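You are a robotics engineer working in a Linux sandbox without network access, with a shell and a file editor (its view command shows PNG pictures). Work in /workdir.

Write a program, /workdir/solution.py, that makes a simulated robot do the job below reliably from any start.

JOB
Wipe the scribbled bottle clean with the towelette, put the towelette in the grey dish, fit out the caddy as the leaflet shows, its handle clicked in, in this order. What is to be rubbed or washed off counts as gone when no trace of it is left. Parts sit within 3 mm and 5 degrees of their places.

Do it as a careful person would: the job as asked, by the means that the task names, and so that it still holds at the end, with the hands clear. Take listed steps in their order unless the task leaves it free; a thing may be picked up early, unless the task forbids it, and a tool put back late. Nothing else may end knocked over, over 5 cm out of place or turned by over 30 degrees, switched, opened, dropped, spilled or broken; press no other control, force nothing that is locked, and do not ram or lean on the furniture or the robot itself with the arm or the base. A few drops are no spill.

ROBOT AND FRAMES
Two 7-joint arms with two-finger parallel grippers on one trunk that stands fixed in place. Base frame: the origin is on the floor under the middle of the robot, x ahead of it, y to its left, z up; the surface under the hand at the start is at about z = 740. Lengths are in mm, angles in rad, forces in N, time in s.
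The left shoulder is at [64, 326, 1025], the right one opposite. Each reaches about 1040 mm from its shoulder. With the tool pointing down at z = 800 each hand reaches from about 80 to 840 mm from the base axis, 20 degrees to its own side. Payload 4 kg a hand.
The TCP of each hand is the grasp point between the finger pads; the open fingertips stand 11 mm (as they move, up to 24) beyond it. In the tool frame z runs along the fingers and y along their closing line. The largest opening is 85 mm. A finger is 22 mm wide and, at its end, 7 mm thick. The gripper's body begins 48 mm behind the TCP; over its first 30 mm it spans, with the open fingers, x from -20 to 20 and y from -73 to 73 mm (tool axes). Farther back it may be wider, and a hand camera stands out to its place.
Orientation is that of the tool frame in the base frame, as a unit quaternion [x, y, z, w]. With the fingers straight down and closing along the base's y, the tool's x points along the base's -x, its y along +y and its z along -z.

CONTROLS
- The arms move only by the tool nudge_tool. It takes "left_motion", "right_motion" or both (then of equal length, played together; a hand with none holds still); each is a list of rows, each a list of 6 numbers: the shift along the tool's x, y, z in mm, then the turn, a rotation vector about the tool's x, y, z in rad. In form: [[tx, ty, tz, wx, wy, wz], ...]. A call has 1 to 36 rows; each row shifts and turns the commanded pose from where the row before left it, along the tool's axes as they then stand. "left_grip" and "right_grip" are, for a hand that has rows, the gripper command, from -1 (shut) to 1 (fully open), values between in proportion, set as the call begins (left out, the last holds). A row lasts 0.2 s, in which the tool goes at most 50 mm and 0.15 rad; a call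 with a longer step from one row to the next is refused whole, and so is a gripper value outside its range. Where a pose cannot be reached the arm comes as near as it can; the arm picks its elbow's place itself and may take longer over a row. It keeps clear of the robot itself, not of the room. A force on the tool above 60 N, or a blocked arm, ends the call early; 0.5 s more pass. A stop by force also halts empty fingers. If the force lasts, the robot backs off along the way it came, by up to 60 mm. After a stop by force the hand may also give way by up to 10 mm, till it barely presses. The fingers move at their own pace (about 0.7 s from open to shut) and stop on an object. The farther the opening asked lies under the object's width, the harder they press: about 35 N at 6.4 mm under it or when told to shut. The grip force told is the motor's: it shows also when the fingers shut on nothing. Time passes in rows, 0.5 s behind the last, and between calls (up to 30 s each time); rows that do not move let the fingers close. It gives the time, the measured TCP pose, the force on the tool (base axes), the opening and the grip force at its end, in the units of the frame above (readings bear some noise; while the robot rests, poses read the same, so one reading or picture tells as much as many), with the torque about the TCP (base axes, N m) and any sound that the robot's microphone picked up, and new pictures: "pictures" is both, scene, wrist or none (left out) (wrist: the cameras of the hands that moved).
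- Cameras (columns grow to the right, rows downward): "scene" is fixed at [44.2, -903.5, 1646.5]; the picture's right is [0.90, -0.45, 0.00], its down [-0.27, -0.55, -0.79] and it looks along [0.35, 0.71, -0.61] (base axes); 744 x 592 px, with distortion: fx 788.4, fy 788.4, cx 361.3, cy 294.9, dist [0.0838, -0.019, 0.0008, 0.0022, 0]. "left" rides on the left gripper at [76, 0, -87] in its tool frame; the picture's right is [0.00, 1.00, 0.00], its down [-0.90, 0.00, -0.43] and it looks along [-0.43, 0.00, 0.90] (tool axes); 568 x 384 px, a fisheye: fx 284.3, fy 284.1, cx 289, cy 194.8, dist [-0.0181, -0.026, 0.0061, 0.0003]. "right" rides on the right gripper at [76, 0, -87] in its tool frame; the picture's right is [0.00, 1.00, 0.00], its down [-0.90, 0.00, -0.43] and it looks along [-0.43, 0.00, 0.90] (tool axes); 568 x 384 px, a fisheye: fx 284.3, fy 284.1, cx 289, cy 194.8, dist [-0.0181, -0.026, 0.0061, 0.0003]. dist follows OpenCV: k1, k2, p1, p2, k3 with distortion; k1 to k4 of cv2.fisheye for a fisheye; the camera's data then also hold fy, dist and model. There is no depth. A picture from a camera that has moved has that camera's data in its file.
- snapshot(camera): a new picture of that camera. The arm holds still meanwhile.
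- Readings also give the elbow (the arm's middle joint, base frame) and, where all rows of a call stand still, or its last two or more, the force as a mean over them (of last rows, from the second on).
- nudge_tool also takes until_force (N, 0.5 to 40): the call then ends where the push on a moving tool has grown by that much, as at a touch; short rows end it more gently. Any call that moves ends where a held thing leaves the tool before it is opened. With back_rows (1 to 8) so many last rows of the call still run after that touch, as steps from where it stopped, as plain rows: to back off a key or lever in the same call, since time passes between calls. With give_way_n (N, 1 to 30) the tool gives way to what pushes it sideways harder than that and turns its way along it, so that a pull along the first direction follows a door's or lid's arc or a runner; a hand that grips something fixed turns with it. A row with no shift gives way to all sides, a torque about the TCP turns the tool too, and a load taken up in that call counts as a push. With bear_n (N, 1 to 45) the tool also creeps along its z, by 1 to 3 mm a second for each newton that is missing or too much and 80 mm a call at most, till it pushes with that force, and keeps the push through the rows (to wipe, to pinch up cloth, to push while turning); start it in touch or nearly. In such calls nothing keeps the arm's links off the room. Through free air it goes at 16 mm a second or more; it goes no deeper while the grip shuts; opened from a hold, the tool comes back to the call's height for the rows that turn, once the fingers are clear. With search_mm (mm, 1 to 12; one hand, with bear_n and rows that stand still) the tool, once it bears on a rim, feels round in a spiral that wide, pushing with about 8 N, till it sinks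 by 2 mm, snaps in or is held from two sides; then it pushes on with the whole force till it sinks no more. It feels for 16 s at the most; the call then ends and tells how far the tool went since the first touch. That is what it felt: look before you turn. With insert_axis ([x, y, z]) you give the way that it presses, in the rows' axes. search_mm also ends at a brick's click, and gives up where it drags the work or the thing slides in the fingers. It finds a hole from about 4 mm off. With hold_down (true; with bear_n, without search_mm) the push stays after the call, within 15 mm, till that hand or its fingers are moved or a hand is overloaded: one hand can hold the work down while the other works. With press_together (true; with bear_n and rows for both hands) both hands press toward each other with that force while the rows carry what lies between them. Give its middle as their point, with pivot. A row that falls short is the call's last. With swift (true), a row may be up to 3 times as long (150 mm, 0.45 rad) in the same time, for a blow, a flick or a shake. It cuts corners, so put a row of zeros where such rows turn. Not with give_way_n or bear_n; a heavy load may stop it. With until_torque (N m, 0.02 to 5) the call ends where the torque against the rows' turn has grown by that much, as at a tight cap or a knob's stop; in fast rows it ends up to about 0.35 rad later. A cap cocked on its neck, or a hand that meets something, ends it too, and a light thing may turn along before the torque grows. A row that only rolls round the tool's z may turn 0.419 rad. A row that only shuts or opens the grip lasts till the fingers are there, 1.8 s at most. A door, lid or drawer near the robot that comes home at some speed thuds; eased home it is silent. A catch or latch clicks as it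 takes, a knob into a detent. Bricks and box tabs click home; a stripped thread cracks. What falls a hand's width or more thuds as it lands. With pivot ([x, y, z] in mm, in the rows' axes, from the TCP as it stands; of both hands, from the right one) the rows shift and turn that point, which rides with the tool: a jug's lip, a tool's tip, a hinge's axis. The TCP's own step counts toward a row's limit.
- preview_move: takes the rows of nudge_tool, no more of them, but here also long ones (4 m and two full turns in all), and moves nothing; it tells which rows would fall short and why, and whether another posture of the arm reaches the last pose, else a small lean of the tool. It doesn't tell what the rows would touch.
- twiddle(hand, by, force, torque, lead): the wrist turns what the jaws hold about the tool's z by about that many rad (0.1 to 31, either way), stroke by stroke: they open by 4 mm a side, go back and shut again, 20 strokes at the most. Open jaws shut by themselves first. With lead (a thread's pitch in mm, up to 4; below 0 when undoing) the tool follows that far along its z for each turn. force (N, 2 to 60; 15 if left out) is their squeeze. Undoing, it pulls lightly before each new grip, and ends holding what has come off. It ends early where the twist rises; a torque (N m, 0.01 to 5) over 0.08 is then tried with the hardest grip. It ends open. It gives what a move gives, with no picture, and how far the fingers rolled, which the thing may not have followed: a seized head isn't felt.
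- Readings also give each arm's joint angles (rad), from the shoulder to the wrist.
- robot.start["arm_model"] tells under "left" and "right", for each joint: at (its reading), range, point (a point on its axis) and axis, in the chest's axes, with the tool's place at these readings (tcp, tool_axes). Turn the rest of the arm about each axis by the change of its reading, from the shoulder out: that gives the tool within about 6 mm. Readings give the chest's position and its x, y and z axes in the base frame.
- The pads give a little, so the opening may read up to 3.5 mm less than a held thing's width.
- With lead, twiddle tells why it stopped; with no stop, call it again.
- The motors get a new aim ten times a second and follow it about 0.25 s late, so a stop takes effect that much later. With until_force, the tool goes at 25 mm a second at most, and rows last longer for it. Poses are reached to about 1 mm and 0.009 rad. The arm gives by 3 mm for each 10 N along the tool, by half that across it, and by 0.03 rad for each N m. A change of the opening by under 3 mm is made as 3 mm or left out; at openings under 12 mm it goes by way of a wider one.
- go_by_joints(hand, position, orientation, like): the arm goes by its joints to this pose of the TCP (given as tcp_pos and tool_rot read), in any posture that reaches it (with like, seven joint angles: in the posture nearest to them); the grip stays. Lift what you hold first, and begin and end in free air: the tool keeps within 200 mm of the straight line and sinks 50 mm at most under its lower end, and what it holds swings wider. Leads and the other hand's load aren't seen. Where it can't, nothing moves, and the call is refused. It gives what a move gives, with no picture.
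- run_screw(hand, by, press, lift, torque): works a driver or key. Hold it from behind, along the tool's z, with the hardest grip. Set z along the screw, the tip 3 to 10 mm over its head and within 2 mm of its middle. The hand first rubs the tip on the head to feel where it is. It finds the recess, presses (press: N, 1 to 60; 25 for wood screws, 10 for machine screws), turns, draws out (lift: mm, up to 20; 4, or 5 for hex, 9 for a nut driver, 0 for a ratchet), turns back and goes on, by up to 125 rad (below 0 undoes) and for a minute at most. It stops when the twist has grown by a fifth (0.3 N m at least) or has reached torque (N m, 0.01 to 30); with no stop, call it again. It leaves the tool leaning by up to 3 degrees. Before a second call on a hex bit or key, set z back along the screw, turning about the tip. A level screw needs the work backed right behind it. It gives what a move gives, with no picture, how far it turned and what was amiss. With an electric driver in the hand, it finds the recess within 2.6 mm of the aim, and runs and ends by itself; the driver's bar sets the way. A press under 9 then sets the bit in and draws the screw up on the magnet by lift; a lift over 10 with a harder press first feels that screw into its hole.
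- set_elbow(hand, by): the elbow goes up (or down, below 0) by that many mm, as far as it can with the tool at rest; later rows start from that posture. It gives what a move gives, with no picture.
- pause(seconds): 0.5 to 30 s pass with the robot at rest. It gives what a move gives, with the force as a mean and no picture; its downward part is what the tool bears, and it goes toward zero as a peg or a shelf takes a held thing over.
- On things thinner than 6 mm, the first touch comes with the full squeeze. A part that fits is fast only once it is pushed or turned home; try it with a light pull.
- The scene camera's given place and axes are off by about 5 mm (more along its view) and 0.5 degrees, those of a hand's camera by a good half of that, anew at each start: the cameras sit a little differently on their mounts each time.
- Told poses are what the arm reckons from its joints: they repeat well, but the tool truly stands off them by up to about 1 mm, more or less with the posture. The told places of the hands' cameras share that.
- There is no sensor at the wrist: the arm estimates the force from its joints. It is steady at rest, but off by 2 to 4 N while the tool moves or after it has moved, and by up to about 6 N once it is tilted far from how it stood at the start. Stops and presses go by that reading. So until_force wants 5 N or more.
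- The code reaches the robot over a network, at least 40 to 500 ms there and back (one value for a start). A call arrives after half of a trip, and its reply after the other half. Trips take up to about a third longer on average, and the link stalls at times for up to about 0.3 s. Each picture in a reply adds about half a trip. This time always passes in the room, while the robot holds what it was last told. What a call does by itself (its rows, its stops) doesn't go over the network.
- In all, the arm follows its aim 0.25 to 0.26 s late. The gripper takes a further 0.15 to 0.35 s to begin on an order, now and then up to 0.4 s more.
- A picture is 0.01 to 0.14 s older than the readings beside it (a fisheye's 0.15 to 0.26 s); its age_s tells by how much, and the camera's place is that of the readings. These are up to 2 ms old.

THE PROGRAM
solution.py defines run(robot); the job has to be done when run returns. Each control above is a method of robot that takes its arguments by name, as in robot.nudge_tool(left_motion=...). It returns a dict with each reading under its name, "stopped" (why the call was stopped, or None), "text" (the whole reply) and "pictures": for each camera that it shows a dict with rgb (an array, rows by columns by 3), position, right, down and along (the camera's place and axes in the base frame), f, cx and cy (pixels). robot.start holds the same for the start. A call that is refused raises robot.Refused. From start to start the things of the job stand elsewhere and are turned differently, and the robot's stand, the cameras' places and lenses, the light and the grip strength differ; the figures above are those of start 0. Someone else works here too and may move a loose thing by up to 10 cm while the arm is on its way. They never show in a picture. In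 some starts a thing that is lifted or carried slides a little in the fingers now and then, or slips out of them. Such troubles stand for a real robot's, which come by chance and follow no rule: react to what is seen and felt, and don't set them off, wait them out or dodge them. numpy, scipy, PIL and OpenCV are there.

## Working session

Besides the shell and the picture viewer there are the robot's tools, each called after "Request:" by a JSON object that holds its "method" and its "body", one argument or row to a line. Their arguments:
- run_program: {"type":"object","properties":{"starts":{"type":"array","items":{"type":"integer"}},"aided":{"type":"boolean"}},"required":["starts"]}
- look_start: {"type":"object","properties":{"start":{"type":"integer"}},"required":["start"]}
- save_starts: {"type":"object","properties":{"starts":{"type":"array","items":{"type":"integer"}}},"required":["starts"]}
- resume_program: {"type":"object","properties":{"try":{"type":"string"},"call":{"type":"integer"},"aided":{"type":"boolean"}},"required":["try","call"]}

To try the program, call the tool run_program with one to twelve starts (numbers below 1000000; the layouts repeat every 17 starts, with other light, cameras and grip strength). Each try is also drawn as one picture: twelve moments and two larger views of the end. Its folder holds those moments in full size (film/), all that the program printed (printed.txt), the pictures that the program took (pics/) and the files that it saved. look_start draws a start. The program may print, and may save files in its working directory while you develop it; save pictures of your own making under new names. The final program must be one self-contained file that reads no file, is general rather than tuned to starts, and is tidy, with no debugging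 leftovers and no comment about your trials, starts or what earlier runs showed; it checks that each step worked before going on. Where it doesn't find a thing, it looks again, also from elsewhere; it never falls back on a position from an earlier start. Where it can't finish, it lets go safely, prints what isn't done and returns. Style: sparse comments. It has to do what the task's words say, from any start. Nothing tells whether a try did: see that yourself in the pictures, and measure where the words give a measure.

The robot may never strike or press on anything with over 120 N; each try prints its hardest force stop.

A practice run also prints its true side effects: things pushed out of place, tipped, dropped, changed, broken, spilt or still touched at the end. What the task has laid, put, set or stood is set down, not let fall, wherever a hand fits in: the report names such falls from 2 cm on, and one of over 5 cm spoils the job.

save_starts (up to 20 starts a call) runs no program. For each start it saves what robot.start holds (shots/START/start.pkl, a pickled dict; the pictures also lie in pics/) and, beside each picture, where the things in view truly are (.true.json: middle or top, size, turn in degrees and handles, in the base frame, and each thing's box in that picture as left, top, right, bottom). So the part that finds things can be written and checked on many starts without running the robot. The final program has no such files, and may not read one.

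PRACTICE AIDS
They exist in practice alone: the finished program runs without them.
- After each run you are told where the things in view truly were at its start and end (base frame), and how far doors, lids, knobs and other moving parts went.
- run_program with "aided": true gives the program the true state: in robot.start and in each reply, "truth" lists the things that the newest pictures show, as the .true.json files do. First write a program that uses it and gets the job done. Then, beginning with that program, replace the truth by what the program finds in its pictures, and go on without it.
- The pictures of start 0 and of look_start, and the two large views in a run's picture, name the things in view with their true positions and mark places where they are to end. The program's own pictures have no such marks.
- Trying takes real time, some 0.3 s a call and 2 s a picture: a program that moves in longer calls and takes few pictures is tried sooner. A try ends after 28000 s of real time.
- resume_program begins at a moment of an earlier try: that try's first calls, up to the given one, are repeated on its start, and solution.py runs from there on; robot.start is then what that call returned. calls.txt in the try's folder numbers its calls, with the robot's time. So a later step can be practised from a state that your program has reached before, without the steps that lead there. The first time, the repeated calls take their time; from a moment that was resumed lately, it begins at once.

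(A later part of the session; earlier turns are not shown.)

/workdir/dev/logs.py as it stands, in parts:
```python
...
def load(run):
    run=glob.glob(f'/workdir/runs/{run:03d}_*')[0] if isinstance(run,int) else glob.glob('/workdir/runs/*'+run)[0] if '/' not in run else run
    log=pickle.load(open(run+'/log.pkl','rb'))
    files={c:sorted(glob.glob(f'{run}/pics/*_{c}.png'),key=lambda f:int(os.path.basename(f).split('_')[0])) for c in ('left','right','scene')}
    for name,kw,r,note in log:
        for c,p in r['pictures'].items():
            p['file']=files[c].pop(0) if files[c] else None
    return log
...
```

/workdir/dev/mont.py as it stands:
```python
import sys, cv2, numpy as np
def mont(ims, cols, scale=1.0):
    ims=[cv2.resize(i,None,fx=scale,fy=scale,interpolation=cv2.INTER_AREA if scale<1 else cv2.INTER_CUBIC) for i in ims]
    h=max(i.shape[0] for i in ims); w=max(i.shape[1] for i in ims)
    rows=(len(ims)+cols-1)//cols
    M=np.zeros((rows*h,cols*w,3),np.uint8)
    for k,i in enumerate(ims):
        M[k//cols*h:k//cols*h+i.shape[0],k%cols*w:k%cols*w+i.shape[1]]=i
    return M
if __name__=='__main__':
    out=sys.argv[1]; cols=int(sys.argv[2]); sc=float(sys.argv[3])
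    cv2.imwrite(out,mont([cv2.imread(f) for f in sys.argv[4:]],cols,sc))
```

```bash
cd /workdir; grep -n "deodorant" runs/023_start148/out.txt | head -30 | cut -c1-200; tail -n 50 runs/023_start148/out.txt | cut -c1-200; cat dev/devlog.py | head -120
```

```text
16:    deodorant [ 477. -325.  796.] y18 t0 ERR [-0.3 -0.9 -0.2] 0.1 t0
126:[232] plan deodorant -> (goal right <seat c0.2 w30> [584 95 743] None)
127:[232] take right deodorant <seat c0.2 w30>
128: [234] track deodorant -> [476 -324 796] y18 t0 ERR [-0.6 -0.3 -0.1] 0.3 t0
136: [251] track deodorant -> [585 96 799] y-93 t0 ERR [1.3 -0.7 -1.1] 1.3 t0 misfit 2.8 0.8
137:[246] inspect deodorant -> False
138:[251] plan deodorant -> (goal left <seat c0.0 w30> [583 94 743] None)
139:[251] take left deodorant <seat c0.0 w30>
140: [253] track deodorant -> [583 94 799] y-94 t0 ERR [-0.6 -3.4 -1.1] -0.2 t0 misfit 0.7 0.7
146: [269] track deodorant -> [583 94 799] y-101 t0 ERR [-1.4 -2.9 -1 ] -7.8 t0 misfit 1.8 7.2
147:[265] inspect deodorant -> False
148:[269] plan deodorant -> (goal left <seat c0.0 w30> [582 93 743] None)
149:[269] take left deodorant <seat c0.0 w30>
150: [271] track deodorant -> [583 94 799] y-94 t0 ERR [-0.9 -2.8 -1.2] -1.0 t0 misfit 2.2 0.4
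156: [286] track deodorant -> [581 92 799] y-100 t0 ERR [-1.7 -2.7 -1.2] -7.4 t0 misfit 0.7 6.7
157:[282] inspect deodorant -> False
158:[286] plan deodorant -> (goal left <seat c0.0 w30> [582 93 743] None)
159:[286] take left deodorant <seat c0.0 w30>
160: [288] track deodorant -> [584 96 799] y-92 t0 ERR [0.7 0.5 -1.2] 0.6 t0 misfit 3.5 1.2
166: [302] track deodorant -> [583 92 799] y-93 t0 ERR [0.7 -0 -1.4] 0.9 t0 misfit 3.2 0.4
167:[298] inspect deodorant -> False
168:[302] plan deodorant -> (goal left <seat c0.0 w30> [583 95 743] None)
169:[302] take left deodorant <seat c0.0 w30>
170: [304] track deodorant -> [581 88 799] y-93 t0 ERR [-0.6 -3.6 -1.4] 0.9 t0 misfit 6.9 0.4
176: [320] track deodorant -> [582 95 799] y-100 t0 ERR [-1.5 -2.9 -1.3] -6.2 t0 misfit 2.6 6.6
177:[316] inspect deodorant -> False
178:[320] plan deodorant -> (goal left <seat c0.0 w30> [581 93 743] None)
179:[320] take left deodorant <seat c0.0 w30>
180: [322] track deodorant -> [585 99 799] y-94 t0 ERR [0.8 0.5 -1.3] 0.0 t0 misfit 6.8 0.4
186: [335] track deodorant -> [581 93 799] y-93 t0 ERR [0.2 -0.3 -1.4] 1.0 t0 misfit 2.9 0.5
[351] plan deodorant -> (goal left <seat c0.0 w30> [581 93 743] None)
[351] take left deodorant <seat c0.0 w30>
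 [353] track deodorant -> [582 95 799] y-94 t0 ERR [-1.5 -2.6 -1.5] -1.2 t0 misfit 2.8 0.6
 [355] close_on left <seat c0.0 w30> -> 30.0 30.7 [-0.7 0.2 1.7]
[357] seat left
 [361] lower left -> -0.20
 [365] track caddy -> [617 90 774] y86 t0 ERR [-1 -2.5 -1.2] 0.3 t0
 [369] track caddy -> [617 90 774] y86 t0 ERR [-1.2 -2.9 -1.2] 0.3 t0
 [369] track deodorant -> [581 92 799] y-98 t0 ERR [-1.6 -2.7 -1.5] -5.5 t0 misfit 0.4 4.8
[365] inspect deodorant -> False
[369] plan deodorant -> (goal left <seat c0.0 w30> [582 92 743] None)
[369] take left deodorant <seat c0.0 w30>
 [371] track deodorant -> [584 96 799] y-92 t0 ERR [0.6 0.5 -1.5] 0.7 t0 misfit 3.7 1.3
 [373] close_on left <seat c0.0 w30> -> 30.0 30.7 [-0.7 -0.6 2.1]
[375] seat left
 [379] lower left -> -0.02
 [383] track caddy -> [618 93 774] y87 t0 ERR [0.1 -0.3 -1.2] 0.5 t0
 [387] track caddy -> [618 92 774] y87 t0 ERR [-0.3 -1.1 -1.3] 0.6 t0
 [387] track deodorant -> [581 91 798] y-93 t0 ERR [0.5 -0.7 -1.6] 1.0 t0 misfit 3.0 0.4
[383] inspect deodorant -> False
[387] plan deodorant -> (goal left <seat c0.0 w30> [583 94 743] None)
[387] take left deodorant <seat c0.0 w30>
 [389] track deodorant -> [580 89 798] y-93 t0 ERR [-1.2 -3.5 -1.7] 0.8 t0 misfit 6.2 0.2
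 [391] close_on left <seat c0.0 w30> -> 30.0 30.8 [-0.1 0 1.9]
[393] seat left
 [394] lower left -> -1.11
 [398] track caddy -> [616 90 774] y86 t0 ERR [-1.5 -2.9 -1.3] 0.3 t0
 [402] track caddy -> [617 91 774] y86 t0 ERR [-1.5 -2.4 -1.3] 0.4 t0
 [402] track deodorant -> [582 94 799] y-102 t0 ERR [-1.8 -2.6 -1.4] -8.1 t0 misfit 1.8 8.5
[398] inspect deodorant -> False
[402] plan deodorant -> (goal left <seat c0.0 w30> [581 93 743] None)
[402] take left deodorant <seat c0.0 w30>
 [404] track deodorant -> [583 94 798] y-95 t0 ERR [-1.2 -2.8 -1.6] -0.7 t0 misfit 1.9 1.1
 [406] close_on left <seat c0.0 w30> -> 30.0 30.2 [0.6 0.9 0.8]
[408] seat left
 [412] lower left -> 0.10
 [416] track caddy -> [617 90 774] y86 t0 ERR [-1.4 -2.9 -1.2] 0.3 t0
 [420] track caddy -> [616 91 774] y87 t0 ERR [-1.9 -2.4 -1.3] 0.6 t0
 [420] track deodorant -> [582 93 799] y-100 t0 ERR [-1.5 -3 -1.4] -8.4 t0 misfit 1.4 7.0
[416] inspect deodorant -> False
[420] plan deodorant -> (goal left <seat c0.0 w30> [581 93 743] None)
[420] take left deodorant <seat c0.0 w30>
 [422] track deodorant -> [583 93 798] y-93 t0 ERR [-0.9 -3.4 -1.5] -0.7 t0 misfit 2.1 0.6
 [424] close_on left <seat c0.0 w30> -> 30.0 30.7 [-0.4 0.1 0.9]
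[426] seat left
 [430] lower left -> -0.04
 [434] track caddy -> [616 90 774] y86 t0 ERR [-1.6 -2.7 -1.2] 0.3 t0
Not done: fitting out the caddy (the deodorant does not get into its place).
[434] let_go 
 [434] recover 


# ---- development tracing (never in the final file)
_DEPTH = [0]
def _truth(job):
    out = getattr(job, '_truth', {}); job._truth = out; k = 0
    names = {'scribbled bottle':'conditioner bottle','hair oil bottle':'hair oil','bath foam bottle':'bath foam','hand cream tube':'hand cream','deodorant stick':'deodorant','talc shaker':'talc','carrying handle':'handle','toiletry caddy':'caddy','grey dish':'dish','divider stand':'stand'}
    seen = {}
    for t in job.reply.get('truth', []):
        if 'centre' in t: seen.setdefault(names.get(t['name'], t['name']), []).append(t)
    return seen
def _err(job, thing):
    if thing.pose is None: return 'none'
    c = thing.centre; s = f'{c.round()} y{math.degrees(yaw_of(thing.pose)):.0f} t{math.degrees(tilt_of(thing.pose)):.0f}'
    ts = _truth(job).get('short divider' if 'short' in thing.name else thing.name)
    if ts:
        t = min(ts, key=lambda t: np.linalg.norm(c-t['centre']))
        s += f" ERR {(c-t['centre']).round(1)} {wrap(math.degrees(yaw_of(thing.pose))-t.get('yaw',0), 360 if 'oil' in thing.name else 180):.1f} t{t.get('tilt')}"
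    return s
def _short(a):
    if isinstance(a, Thing): return a.name
    if isinstance(a, Hand): return a.side
    if isinstance(a, Grasp): return f'<{a.role} c{a.cost:.1f} w{a.width:.0f}>'
    if isinstance(a, np.ndarray): return f'{a[:3,3].round()}' if a.shape == (4, 4) else 'arr'
    if isinstance(a, (tuple, list)): return '(' + ' '.join(_short(x) for x in a[:5]) + ')' if len(a) < 6 else 'list'
    if isinstance(a, View): return f'view{a.number}'
    if isinstance(a, float): return f'{a:.2f}'
    return str(a)[:20]
def _p(*a): print(' '.join(' '.join(map(str, a)).split()).replace('[ ', '[').replace('. ', ' ').replace('.]', ']').join((' '*(len(a[0])-len(a[0].lstrip())), '')))
def _trace(name, after=None, enter=True):
    f = getattr(Job, name); static = isinstance(next(c.__dict__[name] for c in Job.__mro__ if name in c.__dict__), staticmethod)
    def g(job, *a, **k):
        head = f"{' '*_DEPTH[0]}[{len(job.robot.log)}] {name} {' '.join(_short(x) for x in a if isinstance(x, (Thing, Hand, Grasp)))}"
        if enter: print(head)
        _snap(job, name+' '+' '.join(x.name for x in a if isinstance(x, Thing)))
        _DEPTH[0] += 1; note = job.robot.note; job.robot.note = name+' '+' '.join(x.name for x in a if isinstance(x, Thing))
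        try:
            r = f(*a, **k) if static else f(job, *a, **k)
        except Exception as e:
            if not enter: print(head, 'RAISED', e)
            raise
        finally:
            _DEPTH[0] -= 1; job.robot.note = note
        if after or not enter: (print if name == 'survey' else _p)(head if not enter else '  '*_DEPTH[0]+'=', '->', after(job, r, *a) if after else _short(r))
        return r
    setattr(Job, name, g)
for _n in ('take', 'set_down', 'pass_on', 'seat', 'seat_handle', 'press_handle', 'recover', 'unload', 'take_towelette', 'drop_towelette', 'rub', 'let_go'): _trace(_n)
_trace('marked', lambda j, r, *a: r and (len(r[0]), len(r[1])), False); _trace('dislodge')
for _n in ('plan', 'lower', 'towelette_in_dish', 'inspect', 'review'): _trace(_n, enter=False)
_trace('survey', lambda j, r: '\n    '+'\n    '.join(t.name+' '+_err(j, t) for t in j.things))
_trace('track', lambda j, r, t, *a: _err(j, t)+(' misfit %.1f %.1f' % (j.misfit(t)[0], math.degrees(j.misfit(t)[1])) if t in j.places and j.over_caddy(t) else ''), False)
_trace('side_view'); _trace('check_grasp', lambda j, r, h, *a: _err(j, h.load)+f' slid {(inverse(h.grasp) @ h.hold.pose)[:3,3].round(1)} {np.degrees(rotvec(inverse(h.grasp) @ h.hold.pose)).round(1)}', False)
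_trace('locate', lambda j, r, t: _err(j, t)+(' LOOSE' if t.play is LOOSE else ''))
_trace('hunt', lambda j, r, *a: f'{_short(r[0])} {r[2]}', False)
_trace('read_label', lambda j, r, t: _err(j, t))
_trace('find_scribble', lambda j, r: _err(j, j.scribbled))
_trace('doubt', lambda j, r, *a: '', False)
for _n in ('close_on', 'close_gently'): _trace(_n, lambda j, r, h, g: f'{h.opening} {h.reading("finger_force")} {h.force}', False)
def _snap(job, label):
    name = lambda t: t and t.name
    plays = {id(v): k for k, v in globals().items() if k in ('STANDING', 'IN_SLOT', 'IN_CADDY', 'IN_HAND', 'LOOSE')}
    job.robot.snaps.append((len(job.robot.log), label, dict(
        things={t.name: (t.pose, t.since, plays.get(id(t.play)), t.doubted, t.front_known) for t in job.things},
        hands={h.side: (h.aim, name(h.load), h.grasp, h.hold and dict(h.hold.__dict__), h.pinch, h.busy) for h in job.hands},
        cams={s: (c.correction, c.gain) for s, c in job.cameras.items()}, views=[v.number for v in job.views], count=job.count,
        waiting=[t.name for t in job.waiting], fitted=[t.name for t in job.fitted], walls=list(job.walls), table=job.table_sides,
        places={t.name: p for t, p in job.places.items()})))
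_add_view = Job.add_view
def _av(job, camera, picture, tcp, balls):
    v = _add_view(job, camera, picture, tcp, balls)
    job.robot.shots[v.number] = (len(job.robot.log)-1, [s for s, c in job.cameras.items() if c is camera][0], tcp, balls, v.gain)
    _snap(job, f'view {v.number}'); return v
Job.add_view = _av
for _n in ('peek', 'tour'):
    def _w(f, n):
        def g(job, *a, **k):
            _snap(job, n); return f(job, *a, **k)
        return g
    setattr(Job, _n, _w(getattr(Job, _n), _n))
_travel = Hand.travel
def _tv(hand, goal, *a, **k):
    try:
        return _travel(hand, goal, *a, **k)
    except NoWay as e:
        _snap(hand.cell, 'noway'); hand.cell.robot.snaps[-1][2]['goal'] = (hand.side, goal); print('   NOWAY', len(hand.cell.robot.log), e, hand.at[:3, 3].round(), goal[:3, 3].round()); raise
Hand.travel = _tv
```

```bash
cd /workdir; sed -n 1,22p runs/023_start148/out.txt | cut -c1-200; sed -n 40,140p runs/023_start148/out.txt | grep -E "track|check_grasp" | cut -c1-150; cat dev/lab.py; ls dev/t
```

```text
[1] survey 
= -> 
    leaflet [913.  64. 872.] y-94 t0
    caddy [619.  90. 775.] y85 t0 ERR [-0.2 -2.   0.1] 0.5 t0
    dish [463. 387. 751.] y-90 t0 ERR [ 0.2 -3.  -0.2] -0.3 t0
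    stand [671. 445. 752.] y-103 t0 ERR [-0.5  0.4  0. ] -0.5 t0
    towelette [450. 118. 743.] y89 t0 ERR [-2.6 -1.3 -2. ] 89.2 tNone
    handle [730. 429. 816.] y-103 t0 ERR [ 0.1 -2.6  0.6] 0.1 t0
    long divider [691. 438. 783.] y-103 t1 ERR [ 0.2 -2.5  0.1] 0.0 t0
    first short divider [653. 447. 783.] y-103 t0 ERR [ 0.5 -2.5 -0.1] -0.0 t0
    second short divider [613. 456. 783.] y-103 t0 ERR [ 0.5 -2.8 -0.1] 0.0 t0
    conditioner bottle [451. -82. 806.] y-41 t0 ERR [-0.4 -1.   0.2] -0.3 t0
    hair oil [752.  77. 804.] y-79 t0 ERR [-1.4 -1.4  0. ] 0.6 t0
    bath foam [ 401. -268.  803.] y126 t0 ERR [-0.6 -1.6 -0.2] -0.3 t0
    hand cream [ 607. -207.  800.] y123 t0 ERR [ 0.3 -1.   0.1] -0.0 t0
    deodorant [ 477. -325.  796.] y18 t0 ERR [-0.3 -0.9 -0.2] 0.1 t0
    talc [ 622. -338.  797.] y22 t0 ERR [-0.  -0.6  0. ] 51.9 t0
[20] find_scribble 
 [22] track conditioner bottle -> [451 -81 807] y-43 t0 ERR [0.2 -0.4 0.7] -1.5 t0
 [22] marked -> (0, 0)
 [22] marked -> None
 [25] track conditioner bottle -> [451 -81 807] y-42 t0 ERR [-0.3 -0.4 1 ] -1.4 t0
 [72] track conditioner bottle -> [501 -118 806] y178 t0 ERR [0.9 -1.2 0 ] -0.1 t0
[74] track dish -> [463 388 751] y-90 t0 ERR [0.3 -2.3 -0.3] 0.3 t0
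 [81] track dish -> [463 388 751] y-90 t0 ERR [-0.2 -2.2 -0.3] 0.1 t0
 [83] track long divider -> [691 439 783] y-103 t0 ERR [0.1 -2 0.1] 0.2 t0
 [91] track caddy -> [617 91 775] y86 t0 ERR [-1.7 -1 -0.1] 0.6 t0
 [91] check_grasp left -> [617 90 873] y-95 t1 ERR [-2 -0.9 -1.2] 0.2 t0 slid [-1.4 -0.1 2 ] [0 -0.4 0.1]
 [100] track caddy -> [618 91 775] y86 t0 ERR [-2.1 -1.2 -0.4] -0.1 t0
 [102] track first short divider -> [651 449 782] y-103 t1 ERR [-0.6 -0.9 -0.6] -0.1 t0
 [108] track caddy -> [618 90 774] y86 t0 ERR [-2.3 -2.4 -0.6] 0.2 t0
 [108] check_grasp left -> [614 52 872] y-4 t1 ERR [-1.3 -2.6 -1 ] -0.3 t1 slid [-1.2 -0.2 0.5] [0.2 0.9 0.1]
 [117] track caddy -> [617 91 774] y86 t0 ERR [-1.3 -2 -0.7] 0.2 t0
 [119] track second short divider -> [612 458 783] y-103 t1 ERR [-0.6 -0.7 -0.4] 0.1 t0
 [126] track caddy -> [617 90 774] y86 t0 ERR [-1.2 -2.8 -0.8] 0.2 t0
 [126] check_grasp left -> [618 129 872] y-4 t0 ERR [-0.6 -3.5 -1.5] -0.3 t1 slid [-0.6 -0.1 0.5] [0.1 0.2 0.4]
 [135] track caddy -> [617 90 774] y86 t0 ERR [-1.1 -2.9 -0.9] 0.4 t0
 [137] track conditioner bottle -> [498 -117 806] y177 t0 ERR [-2.2 0.2 -0 ] -1.1 t0
 [143] track caddy -> [617 90 774] y87 t0 ERR [-1.1 -3.2 -0.9] 0.5 t0
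 [143] check_grasp left -> [657 164 920] y-94 t0 ERR [-0.3 -3 -0.8] -1.9 t1 slid [0 0 0] [0 0 0]
 [152] track caddy -> [617 90 774] y86 t0 ERR [-1.4 -2.9 -1 ] 0.4 t0
 [156] track caddy -> [615 90 774] y86 t0 ERR [-2.7 -2.7 -1.1] -0.0 t0
 [156] track conditioner bottle -> [657 163 809] y-95 t0 ERR [-3.1 -2.6 -1.3] -2.6 t0 misfit 1.3 0.6
 [158] track hair oil -> [748 75 804] y-71 t0 ERR [-5.1 -3.4 -0.1] 8.6 t0
 [160] track hair oil -> [752 79 804] y-82 t0 ERR [-1.3 0.6 -0.1] -2.3 t0
 [162] track hair oil -> [752 79 804] y-82 t0 ERR [-1.3 0.7 -0.3] -2.3 t0
 [168] track caddy -> [617 93 774] y86 t0 ERR [-0.7 -0.5 -1.1] 0.2 t0
 [168] check_grasp left -> [650 88 918] y-94 t0 ERR [-0.9 0.8 0.9] -2.2 t0 slid [0 0 0] [0 0 0]
 [177] track caddy -> [617 93 774] y86 t0 ERR [-0.7 -0.1 -1.1] 0.3 t0
 [181] track caddy -> [617 92 774] y86 t0 ERR [-1.2 -0.6 -1.1] 0.3 t0
 [181] track hair oil -> [653 90 807] y-94 t0 ERR [-0.2 0 -1.5] -1.8 t0 misfit 0.9 0.0
 [183] track bath foam -> [401 -267 803] y128 t0 ERR [-0.7 -0.9 0.1] 2.3 t0
 [191] track caddy -> [618 92 774] y87 t0 ERR [0.3 -0.7 -1.1] 0.6 t0
 [191] check_grasp right -> [647 13 917] y86 t0 ERR [0 0.3 0.3] 2.4 t1 slid [0 0 0] [0 0 0]
 [200] track caddy -> [619 92 774] y86 t0 ERR [0.6 -0.6 -0.9] 0.4 t0
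 [205] track caddy -> [618 93 774] y86 t0 ERR [-0 -0.3 -1 ] 0.5 t0
 [205] track bath foam -> [648 13 806] y85 t0 ERR [0.4 -0.2 -1.2] -0.6 t0 misfit 1.6 1.1
 [207] track hand cream -> [607 -206 800] y124 t0 ERR [0.4 -0.4 0.3] 0.9 t0
 [215] track caddy -> [618 93 774] y86 t0 ERR [0.4 0 -0.9] 0.3 t0
 [215] check_grasp right -> [587 171 914] y87 t0 ERR [0.8 -1 -0.7] 0.5 t0 slid [0.3 0 0.7] [-0 -0 0]
 [227] track caddy -> [618 93 774] y87 t0 ERR [0.4 0.1 -0.8] 0.5 t0
 [232] track caddy -> [619 93 774] y86 t0 ERR [0.8 0.1 -0.7] 0.5 t0
 [232] track hand cream -> [588 171 803] y85 t0 ERR [1 -1.4 -1.1] -1.0 t0 misfit 1.0 1.5
 [234] track deodorant -> [476 -324 796] y18 t0 ERR [-0.6 -0.3 -0.1] 0.3 t0
 [240] track caddy -> [619 94 774] y86 t0 ERR [0.7 1.5 -0.6] 0.4 t0
 [240] check_grasp right -> [584 94 908] y-94 t1 ERR [0.7 1.4 -0.9] 0.5 t1 slid [0 0 0] [0 0 0]
 [246] track caddy -> [618 93 774] y86 t0 ERR [0.1 -0.2 -0.6] 0.4 t0
 [251] track caddy -> [618 92 774] y87 t0 ERR [0.4 -0.8 -0.8] 0.6 t0
 [251] track deodorant -> [585 96 799] y-93 t0 ERR [1.3 -0.7 -1.1] 1.3 t0 misfit 2.8 0.8
 [253] track deodorant -> [583 94 799] y-94 t0 ERR [-0.6 -3.4 -1.1] -0.2 t0 misfit 0.7 0.7
"""offline helpers: from lab import *"""
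import sys, os, glob, pickle, time, types, math
sys.path.insert(0,'/workdir/dev')
import numpy as np, cv2
from logs import load, rgb
from mont import mont
np.set_printoptions(suppress=True, precision=2, linewidth=200)
for _f in sorted(glob.glob('/workdir/dev/src/*.py')):
    exec(compile(open(_f).read(), _f, 'exec'), globals())
NAMES={'scribbled bottle':'conditioner bottle','hair oil bottle':'hair oil','bath foam bottle':'bath foam','hand cream tube':'hand cream','deodorant stick':'deodorant','talc shaker':'talc','carrying handle':'handle','toiletry caddy':'caddy','grey dish':'dish','divider stand':'stand'}
SURVEYS=sorted(os.path.basename(p) for p in glob.glob('/workdir/runs/011_*'))+['006_start6','007_start5','007_start7']
def true_poses(r):
    out={}; k=0
    for t in r.get('truth',[]):
        if 'centre' not in t: continue
        n=NAMES.get(t['name'],t['name'])
        if n=='short divider': n=('second','first')[k]+' '+n; k+=1
        if n=='towelette': out[n]=shift(*t['centre']); continue
        if 'foot_top_z' not in t or t.get('tilt',0)>3 and n!='leaflet': continue
        out[n]=upright(*t['centre'][:2],t['foot_top_z'][0],math.radians(t['yaw']))
    return out
class Stub:
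    def __init__(s,log):
        s.robot=types.SimpleNamespace(start=log[0][2]); s.reply=dict(log[0][2]); s.left,s.right=Hand(s,'left'),Hand(s,'right')
def views_of(run,pick=lambda note:note.strip()=='survey'):
    log=load(run); c=Stub(log); cams={}; out=[]; truth={}
    for i,(n,kw,r,note) in enumerate(log):
        c.reply.update(r); truth.update(true_poses(r))
        if not pick(note): continue
        for side,p in r['pictures'].items():
            if side=='scene': continue
            rgb(p); p0=log[0][2]['pictures'][side]; rgb(p0); cams.setdefault(side,Camera(p0))
            b=[h.balls() for h in (c.left,c.right)]
            v=View(cams[side],p,r[side+'_tcp_pos'],(np.vstack([b[0][0],b[1][0]]),np.r_[b[0][1],b[1][1]]),len(out))
            v.truth=dict(truth); v.side=side; v.note=note; v.call=i; out.append(v)
    return out
def draw(v,things,scale=2,col=(0,255,255),im=None):
    if im is None: im=cv2.resize(np.clip(v.rgb()*1.2,0,255).astype(np.uint8)[...,::-1],None,fx=scale,fy=scale,interpolation=cv2.INTER_CUBIC)
    for t in things:
        if t.pose is None or not t.parts: continue
        P=Sight(v,t,[o for o in things if o is not t]).edges(t.pose)[0]; u,w,ok=v.project(P)
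        for a,b in zip(u[ok],w[ok]): cv2.circle(im,(int(((a+.5)*scale-.5)*8),int(((b+.5)*scale-.5)*8)),6,col,-1,cv2.LINE_AA,3)
    return im
def err(t,T,pose=None):
    D=inverse(T)@(t.pose if pose is None else pose)
    return np.r_[(t.pose if pose is None else pose)[:2,3]-T[:2,3],math.degrees(wrap(yaw_of(D),2*math.pi if t.name in('hair oil','stand','leaflet') else math.pi))*(t.name not in('talc','towelette'))]
_G={}; _RUNS={}
def snaps(run):
    if run not in _RUNS: _RUNS[run]=(load(run),*pickle.load(open(glob.glob('/workdir/runs/*'+run)[0]+'/snaps.pkl','rb')))
    return _RUNS[run]
def restore(run,label='',call=0,nth=0,grasps=False,keep=16):
    """the Job as it was at the first snapshot at/after call whose label starts so"""
    log,sn,shots=snaps(run); n,lab,S=[s for s in sn if s[0]>=call and s[1].startswith(label)][nth]
    for p in log[0][2]['pictures'].values():
        if p['file']: rgb(p)
    J=Job(types.SimpleNamespace(start=log[0][2])); by={t.name:t for t in (*J.things,J.bundle)}; by[None]=None
    for e in log[:n]: J.reply.update(e[2])
    for t in J.things:
        t.pose,t.since,pl,t.doubted,t.front_known=S['things'][t.name]; t.play=globals().get(pl,STANDING)
    for t in J.order:
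        if grasps and t.name not in _G: _G[t.name]=grasps_of(t)
        t.grasps=_G[t.name] if grasps else [1]
    for h in J.hands:
        h.aim,l,h.grasp,hold,h.pinch,h.busy=S['hands'][h.side]; h.load=by[l]
        if hold: h.hold=Grasp.__new__(Grasp); h.hold.__dict__.update(hold)
    J.waiting=[by[k] for k in S['waiting']]; J.fitted=[by[k] for k in S['fitted']]; J.walls=S['walls']; J.table_sides=S['table']; J.places={by[k]:p for k,p in S['places'].items()}
    for k in S['views'][-keep:]:
        i,side,tcp,balls,gain=shots[k]; p=log[i][2]['pictures'][side]; rgb(p); J.count=k; J.cameras[side].gain=gain
        v=J.add_view(J.cameras[side],p,tcp,balls); v.call=i; v.side=side; v.truth=log[i][2].get('truth'); p.pop('rgb')
    for s,(c,g) in S['cams'].items(): J.cameras[s].correction=c
    for v in J.views:
        if J.table_sides is not None: v.over_table=J.inside_table(v.ground())>6
    J.count=S['count']; J.snap=S; J.n=n; return J
def classes(v,scale=1):
    pal=np.array([(40,90,140),(230,230,230),(200,180,0),(140,0,120),(0,220,240),(20,40,80),(0,140,0),(170,220,240),(170,130,250),(200,60,0),(250,200,160),(0,0,0),(90,120,120)],np.float32)
    return cv2.resize((View.table[v.codes]@pal).astype(np.uint8),None,fx=scale,fy=scale,interpolation=cv2.INTER_NEAREST)
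at.py
block.py
casts.py
cg.py
cgev.py
cgev2.py
dish.py
faces.py
final.py
find.py
g.py
gains.py
hunts.py
hunts.sh
hv.py
hv2.py
icev.py
incaddy.py
joints.py
label.py
lastface.py
lying.py
mkcg.py
nudge.py
nw.py
oil.py
plan.py
s.py
s132.py
shape.py
shape2.py
slide.py
slips.py
st.py
stuck.py
tint.py
tint2.py
tr.py
tube.py
v.py
```

```bash
cd /workdir/dev; cat src/30_vision.py; cat hook.py
```

```text
# ---------------------------------------------------------------- pictures

MOUNT = frame((76, 0, -87.4), (0, 1, 0), unit((-0.431, 0, 0.902)))
WOOD_RGB = np.array([120.0, 90.0, 50.0])


def colour_features(rgb):
    r, g, b = np.moveaxis(np.log(rgb + 6.0), -1, 0)
    return np.stack([(r + g + b) / 3, r - g, g - b], -1)


def colour_table():
    """The chance of each colour class, for 48 levels a channel on a square-root scale."""
    levels = ((np.arange(48) + 0.5) / 48) ** 2 * 300
    features = colour_features(np.stack(np.meshgrid(levels, levels, levels, indexing='ij'), -1).reshape(-1, 3))
    table = np.zeros((len(features), FLOOR + 1))
    for colour, weight, *numbers in PALETTE:
        root = np.zeros((3, 3))
        root[np.triu_indices(3)] = numbers[3:]
        squares = (((features - numbers[:3]) @ root) ** 2).sum(1)
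        table[:, colour] += weight * np.prod(np.diag(root)) * (1 + squares / 12) ** -7.5
    return (table / (table.sum(1, keepdims=True) + 0.01)).astype(np.float32)


def likeness(sheen=0.0):
    """How far each class (columns) may stand for a thing's colour (rows). Glossy rims mirror the caddy's teal."""
    alike = np.eye(PRINT + 1, FLOOR + 1, dtype=np.float32)
    alike[PRINT] = 0.6
    alike[PRINT, [WOOD, BROWN, PALE, CREAM, SKY, FLOOR]] = 0, 0.3, 1, 1, 1, 1
    alike[PALE, [CREAM, SKY, FLOOR]] = 0.9, 0.9, 0.7
    alike[CREAM, [PALE, FLOOR]] = 0.85
    alike[SKY, PALE] = 0.7
    alike[BROWN, WOOD] = 0.35
    alike[DARK, [PURPLE, FLOOR]] = 0.5
    alike[PURPLE, DARK] = 0.6
    alike[PURPLE, BLUE] = alike[YELLOW, GREEN] = alike[PINK, PALE] = alike[PINK, PURPLE] = sheen
    return alike


def box_hits(origin, rays, boxes, grow=0.0, rounded=0.0):
    """How far each ray goes before it enters one of the boxes."""
    nearest = np.full(len(rays), np.inf)
    slopes = 1 / np.where(np.abs(rays) < 1e-9, 1e-9, rays)
    for middle, half, radius in boxes:
        size = np.maximum(half + grow - rounded * radius * np.array([1, 1, 0]), 0.3)
        centre, spread = (middle - origin) * slopes, size * np.abs(slopes)
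        enter, leave = (centre - spread).max(1), (centre + spread).min(1)
        nearest = np.where((enter < leave) & (enter > 0), np.minimum(nearest, enter), nearest)
    return nearest


class Camera:
    """A hand's fisheye, with the correction of its mount as far as it is known."""

    def __init__(self, picture):
        self.focal, self.centre = np.array([picture['f'], picture['fy']]), np.array([picture['cx'], picture['cy']])
        self.dist = picture['dist']
        self.size = np.array(picture['rgb'].shape[1::-1])
        self.correction = np.eye(4)
        offsets = (np.dstack(np.meshgrid(*[np.arange(1.5, n, 4) for n in self.size])) - self.centre) / self.focal
        angles = np.linspace(0, 1.4, 100)
        angle = np.interp(np.linalg.norm(offsets, axis=-1), self.bent(angles), angles)[..., None]
        self.rays = np.dstack([unit(offsets) * np.sin(angle), np.cos(angle)])
        self.lit = angle[..., 0] < 1.04
        colours = self.colours(picture)
        warmth = colours[:, 0] / colours[:, 2]
        self.gain = self.first_gain = WOOD_RGB / np.median(colours[warmth >= np.percentile(warmth, 75)], 0)

    def colours(self, picture):
        small = cv2.resize(picture['rgb'], None, fx=0.25, fy=0.25, interpolation=cv2.INTER_AREA)[self.lit] + 1.0
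        return small[small[:, 1] >= min(22, small[:, 1].mean())]

    def balance(self, picture):
        """Renews the gains that give the table's wood, the warmest colour around, its usual look."""
        colours = self.colours(picture)
        r, g, b = (colours * self.first_gain).T
        wood = colours[(r > 1.19 * g) & (r < 1.78 * g) & (g > 1.38 * b) & (g < 2.95 * b)]
        if len(wood) > 300:
            self.gain = WOOD_RGB / np.median(wood, 0)
        return self.gain

    def bent(self, angle):
        a, (k1, k2, k3, k4) = angle * angle, self.dist
        return angle * (1 + a * (k1 + a * (k2 + a * (k3 + a * k4))))

    def project(self, points):
        """Pixel columns and rows of points in the camera's axes, and whether the picture holds them."""
        x, y, z = np.moveaxis(points, -1, 0)
        radius = np.sqrt(x * x + y * y) + 1e-6
        angle = np.arctan2(radius, z)
        scale = self.bent(angle) / radius
        u, v = x * scale * self.focal[0] + self.centre[0], y * scale * self.focal[1] + self.centre[1]
        inside = (angle < 1.04) & (u > 1) & (u < self.size[0] - 2) & (v > 1) & (v < self.size[1] - 2)
        return np.where(inside, u, 0), np.where(inside, v, 0), inside


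class View:
    """A picture of a hand's camera, with its colours evened out on the table's wood."""
    table = match = rim = None

    def __init__(self, camera, picture, tcp, balls, number):
        self.camera, self.number = camera, number
        self.told = frame(tcp, picture['right'], picture['along'])
        self.told = shift(tcp) @ turn(rotvec(self.told)) @ shift(MOUNT[:3, :3].T @ MOUNT[:3, 3])
        self.robot = self.ball_depth(*balls)
        self.raw = picture['rgb']
        self.gain = camera.balance(picture)
        if View.table is None:
            View.table = colour_table()
            View.match, View.rim = View.table @ likeness().T, View.table @ likeness(0.66).T
        levels = np.minimum(np.sqrt(self.rgb() / 300) * 48, 47).astype(np.int32)
        self.codes = (levels[..., 0] * 48 + levels[..., 1]) * 48 + levels[..., 2]
        self.depths = {}
        self.over_table = np.ones_like(camera.lit)

    def rgb(self):
        return cv2.GaussianBlur(self.raw * self.gain.astype(np.float32), (0, 0), 0.7)

    @property
    def pose(self):
        return self.told @ self.camera.correction

    @property
    def eye(self):
        return self.pose[:3, 3]

    def project(self, points):
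        return self.camera.project(carry(inverse(self.pose), points))

    def code(self, u, v):
        return self.codes[(v + 0.5).astype(int), (u + 0.5).astype(int)]

    def ground(self):
        """Where the ray of every fourth pixel meets the table's plane."""
        rays = self.camera.rays @ self.pose[:3, :3].T
        return self.eye + rays * (self.eye[2] - TABLE) / np.maximum(-rays[..., 2:], 1e-3)

    def ball_depth(self, middles, radii):
        middles = carry(inverse(self.pose), middles)
        ahead = (middles[:, 2] > 0) & (np.linalg.norm(middles, axis=1) > radii + 8)
        middles, radii = middles[ahead].astype(np.float32), radii[ahead].astype(np.float32) + 1.5
        along = self.camera.rays.astype(np.float32) @ middles.T
        inside = along ** 2 - (middles ** 2).sum(1) + radii ** 2
        depth = np.where((inside > 0) & (along > 0), along - radii, np.inf).min(-1, initial=np.inf)
        behind_fingers = np.arange(len(depth))[:, None] > 0.72 * len(depth)
        return np.where(behind_fingers, ndimage.minimum_filter(depth, 7), depth)

    def depth(self, thing):
        """The distance to a thing's boxes, for every fourth pixel."""
        key = np.round(inverse(thing.pose) @ self.pose * (200, 200, 200, 0.5)).tobytes()
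        if self.depths.get(thing, (None,))[0] != key:
            T = inverse(thing.pose) @ self.pose
            rays = self.camera.rays.reshape(-1, 3) @ T[:3, :3].T
            depth = np.full(len(rays), np.inf, np.float32)
            along = rays @ (thing.middle - T[:3, 3])
            near = ((thing.middle - T[:3, 3]) ** 2).sum() - along ** 2 < (np.linalg.norm(thing.half) + 5) ** 2
            depth[near] = box_hits(T[:3, 3], rays[near], thing.boxes, 1.5)
            self.depths[thing] = key, depth.reshape(self.camera.lit.shape)
        return self.depths[thing][1]


def coarse(grid, u, v):
    return grid[(v / 4).astype(int), (u / 4).astype(int)]

# ---- development logging
import pickle as _pickle, time as _time, traceback as _tb
_LIMIT = globals().get('_LIMIT', [750])
class _Logged:
    def __init__(s, robot):
        s._r = robot; s.Refused = robot.Refused; s.start = robot.start; s.log = []; s.note = ''; s.snaps = []; s.shots = {}
        s._add('start', {}, robot.start)
    def _add(s, name, kw, r):
        d = {k: v for k, v in r.items() if k not in ('pictures',)}
        d['pictures'] = {c: {k: v for k, v in p.items() if k != 'rgb'} for c, p in r.get('pictures', {}).items()}
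        s.log.append((name, kw, d, s.note))
    def __getattr__(s, name):
        f = getattr(s._r, name)
        def g(**kw):
            if len(s.log) > _LIMIT[0]: raise SystemError('dev call limit')
            r = f(**kw); s._add(name, kw, r)
            if len(s.log) % 100 == 0: s.save()
            return r
        return g
    def save(s):
        _pickle.dump(s.log, open('log.pkl', 'wb')); _pickle.dump((s.snaps, s.shots), open('snaps.pkl', 'wb'))
_run = run
def run(robot):
    r = _Logged(robot)
    np.set_printoptions(suppress=True, precision=2, linewidth=200)
    import sys, io
    out = sys.stdout; sys.stdout = open('out.txt', 'w', buffering=1); t0 = _time.time()
    try:
        _run(r)
    except Exception:
        _tb.print_exc(file=sys.stdout)
    finally:
        r.save(); sys.stdout.close(); sys.stdout = out
        print('real', round(_time.time() - t0), 'cpu', round(_time.process_time()), ''.join(open('out.txt').readlines()[-2:])[-300:])
```

```bash
cd /workdir/dev; cat > t/calls.py <<'E'
import sys; sys.path.insert(0,'/workdir/dev')
from lab import *
log=load(sys.argv[1]); a,b=int(sys.argv[2]),int(sys.argv[3]); want=sys.argv[4:] 
for i in range(a,min(b,len(log))):
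    n,kw,r,note=log[i]
    side=[s for s in ('left','right') if s+'_motion' in kw]
    o={k:(len(v) if 'motion' in k else np.round(v,2) if not isinstance(v,str) else v) for k,v in kw.items()}
    s=side[0] if side else kw.get('hand','left')
    print(i,note[:18],n[:5],o,'t%.1f'%r['time_s'],r[s+'_tcp_pos'],r[s+'_wrist_force'],r[s+'_opening'],r.get('stopped') or '',[l for l in r['text'].splitlines() if l.startswith(('heard','search','felt','note'))] or '')
    if want and r.get('pictures'):
        print('      ',[(t['name'][:9],t.get('centre'),t.get('yaw'),t.get('tilt')) for t in r.get('truth',[]) if any(w in t['name'] for w in want)])
E
python3 t/calls.py 023_start151 319 337 caddy foam talc oil handle | cut -c1-420; python3 - <<'E'
import sys; sys.path.insert(0,'/workdir/dev')
from lab import *
log=load('023_start151')
for i in (328,329,330): print(log[i][2]['text'][:900],'\n')
E
```

```text
319 seat_handle  nudge {'right_motion': 36, 'right_grip': np.float64(1.0)} t768.3 [597.3, -109.2, 881.6] [-0.5, 1.0, 1.7] 84.8  
320 seat_handle  nudge {'right_motion': 1, 'pictures': 'wrist'} t769.3 [597.5, -109.4, 881.4] [-0.1, 0.8, 0.4] 84.8  
       [('toiletry ', [574.0, 88.0, 775.0], -82.0, 0), ('bath foam', [619.0, 17.0, 807.0], -83.0, 0), ('hair oil ', [610.0, 91.0, 808.0], -84.0, 0), ('talc shak', [549.0, 7.0, 801.0], 74.0, 0), ('carrying ', [574.0, 88.0, 888.0], -82.0, 0)]
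321 seat_handle  nudge {'left_motion': 1} t770.6 [572.3, 88.1, 952.3] [0.6, -1.3, 0.5] 17.6  
322 seat_handle  nudge {'left_motion': 1} t771.6 [573.9, 88.0, 953.3] [-0.9, -0.4, -0.2] 17.6  
323 seat_handle  nudge {'left_motion': 1} t772.6 [573.8, 87.9, 953.2] [-0.6, -0.9, -0.4] 17.6  
324 seat_handle  nudge {'left_motion': 1} t773.6 [573.8, 87.9, 953.3] [-0.6, -0.9, -0.4] 17.6  
325 seat_handle  nudge {'left_motion': 1} t774.6 [573.8, 87.9, 953.3] [-0.6, -0.8, -0.4] 17.6  
326 seat_handle  nudge {'left_motion': 1} t775.6 [573.8, 87.9, 953.3] [-0.5, -0.8, -0.3] 17.6  
327 seat_handle  nudge {'left_motion': 1} t776.6 [573.8, 87.9, 953.3] [-0.6, -0.9, -0.3] 17.6  
328 lower  nudge {'left_motion': 2, 'until_force': np.int64(8)} t778.1 [574.1, 87.6, 947.6] [0.1, 0.0, -0.1] 17.6 stopped in row 2 (left hand): the force on the tool changed by as much as was asked; the commanded pose now lies on the row's line, as far along as the tool got 
329 seat_handle  nudge {'left_motion': 3, 'bear_n': np.int64(10), 'search_mm': np.int64(4), 'insert_axis': array([0., 0., 1.])} t796.5 [572.8, 87.2, 931.0] [0.9, -3.7, 7.1] 17.6  
330 seat_handle  nudge {'left_motion': 7, 'bear_n': np.int64(20), 'insert_axis': array([ 0., -0.,  1.])} t798.8 [573.1, 87.3, 930.8] [-1.4, -3.3, 18.8] 17.6  
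331 seat_handle  nudge {'left_motion': 7, 'bear_n': np.int64(30), 'insert_axis': array([ 0., -0.,  1.])} t801.0 [572.8, 87.1, 929.6] [-6.3, -2.3, 30.3] 17.6  ['heard: snap']
332 seat_handle  nudge {'left_motion': 1, 'left_grip': np.float64(-0.17)} t803.2 [572.8, 87.1, 929.5] [-0.1, -1.2, -1.1] 36.0  
333 seat_handle  nudge {'left_motion': 4} t804.8 [572.1, 89.9, 974.2] [-0.1, -1.0, -0.2] 36.0  
334 recover  nudge {'right_motion': 4} t806.4 [579.6, -163.4, 922.4] [0.1, 1.9, 0.4] 84.8  
335 let_go  nudge {'left_motion': 12} t809.6 [429.4, 461.2, 1069.0] [0.5, -0.8, -0.2] 36.0  
336 let_go  nudge {'right_motion': 12} t812.9 [430.3, -460.9, 1070.6] [1.5, 0.1, -0.2] 84.8  
time_s: 778.1
left_tcp_pos: [574.1, 87.6, 947.6]
left_tool_rot: [0.661, 0.75, -0.001, 0.001]
left_wrist_force: [0.1, 0.0, -0.1]
left_torque: [0.14, 0.09, 0.11]
left_opening: 17.6
left_finger_force: 39.7
left_joint angles: [0.707, 0.721, 0.539, 1.197, -0.361, 1.314, -1.887]
left_elbow: [276.9, 153.0, 1338.9]
right_tcp_pos: [597.5, -109.3, 881.4]
right_tool_rot: [0.057, 0.888, 0.443, 0.113]
right_wrist_force: [-1.0, 0.5, 0.6]
right_torque: [-0.05, -0.1, -0.25]
right_opening: 84.8
right_finger_force: 0.0
right_joint angles: [0.038, 0.768, 0.122, 1.813, -1.456, 0.991, -2.079]
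right_elbow: [352.7, -324.0, 1327.1]
left joints allow a turn about the tool's z of: [5.76, -1.396]
chest position: [0.1, 0.1, 1024.6]
chest axes: [[1.0, 0.0, 0.0], [0.0, 1.0, 0.0], [0.0, 0.0, 1.0]]
stopped in row 2 (left hand): the force on the tool changed by as much as was asked; the commanded pose now lies on the ro 

time_s: 796.5
left_tcp_pos: [572.8, 87.2, 931.0]
left_tool_rot: [0.657, 0.754, 0.001, 0.001]
left_wrist_force: [0.9, -3.7, 7.1]
left_mean force: [-0.32, -0.41, 6.96]
left_torque: [0.33, 0.25, -0.11]
left_opening: 17.6
left_finger_force: 39.5
left_joint angles: [0.712, 0.731, 0.531, 1.232, -0.361, 1.265, -1.895]
left_elbow: [278.9, 149.0, 1335.9]
right_tcp_pos: [597.4, -109.4, 881.5]
right_tool_rot: [0.057, 0.888, 0.443, 0.113]
right_wrist_force: [-0.5, 0.5, 1.2]
right_mean force: [-0.75, 0.57, 0.72]
right_torque: [-0.16, -0.05, -0.19]
right_opening: 84.8
right_finger_force: 0.1
right_joint angles: [0.038, 0.768, 0.122, 1.813, -1.456, 0.991, -2.079]
right_elbow: [352.7, -324.0, 1327.1]
left joints allow a turn about the tool's z of: [5.76, -1.396]
the left tool went since the first touch: [-0.8, -1.0, -0.5]
chest position: [0.0, 0.0, 1024.6]
chest axes: [[1.0, 0.0, 0.0001], [0.0, 1.0, 0.0 

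time_s: 798.8
left_tcp_pos: [573.1, 87.3, 930.8]
left_tool_rot: [0.659, 0.752, 0.001, 0.002]
left_wrist_force: [-1.4, -3.3, 18.8]
left_mean force: [-1.94, -3.5, 17.63]
left_torque: [0.37, 0.38, 0.29]
left_opening: 17.6
left_finger_force: 39.6
left_joint angles: [0.71, 0.731, 0.529, 1.232, -0.361, 1.264, -1.89]
left_elbow: [279.1, 149.9, 1335.8]
right_tcp_pos: [597.1, -109.5, 881.7]
right_tool_rot: [0.056, 0.888, 0.443, 0.113]
right_wrist_force: [-0.5, 0.3, 1.2]
right_mean force: [-0.58, 0.44, 1.16]
right_torque: [-0.13, -0.05, -0.18]
right_opening: 84.8
right_finger_force: 0.2
right_joint angles: [0.038, 0.768, 0.122, 1.813, -1.456, 0.991, -2.079]
right_elbow: [352.7, -324.0, 1327.1]
left joints allow a turn about the tool's z of: [5.76, -1.396]
chest position: [-0.3, 0.0, 1024.6]
chest axes: [[1.0, 0.0, 0.0004], [0.0, 1.0, 0.0001], [-0.0004, -0.0001, 1.0]] 
```

```bash
cd /workdir; grep -h -A3 "check_grasp" runs/0{19,20,22,23}_*/out.txt | grep -B1 -A1 "lower" | head -0; for f in runs/0{17,18,19,20,22,23}_*/out.txt; do awk -v f=$f '/seat_handle/{s=1} s&&/lower/{printf "%s:%s ", substr(f,6,12), $NF; s=0}' $f; done; echo
```

```text
018_start101:1.57 018_start103:3.43 018_start104:1.92 018_start105:1.49 018_start106:2.01 018_start107:1.98 018_start110:2.28 018_start111:2.69 019_start112:1.70 019_start113:2.46 019_start114:1.44 019_start115:2.30 019_start116:3.18 019_start117:3.18 019_start118:1.78 019_start119:2.52 019_start120:19.29 019_start121:1.95 019_start122:1.91 019_start123:3.66 020_start124:1.98 020_start128:1.77 020_start131:1.40 020_start134:2.01 020_start135:1.90 022_start133:2.19 022_start137:1.55 022_start138:1.89 022_start139:1.61 023_start140:2.15 023_start141:1.41 023_start142:2.38 023_start143:1.48 023_start144:1.75 023_start145:2.13 023_start146:2.41 023_start147:1.87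 023_start150:1.73 023_start151:17.81 awk: fatal: cannot open file `runs/017_*/out.txt' for reading: No such file or directory
```

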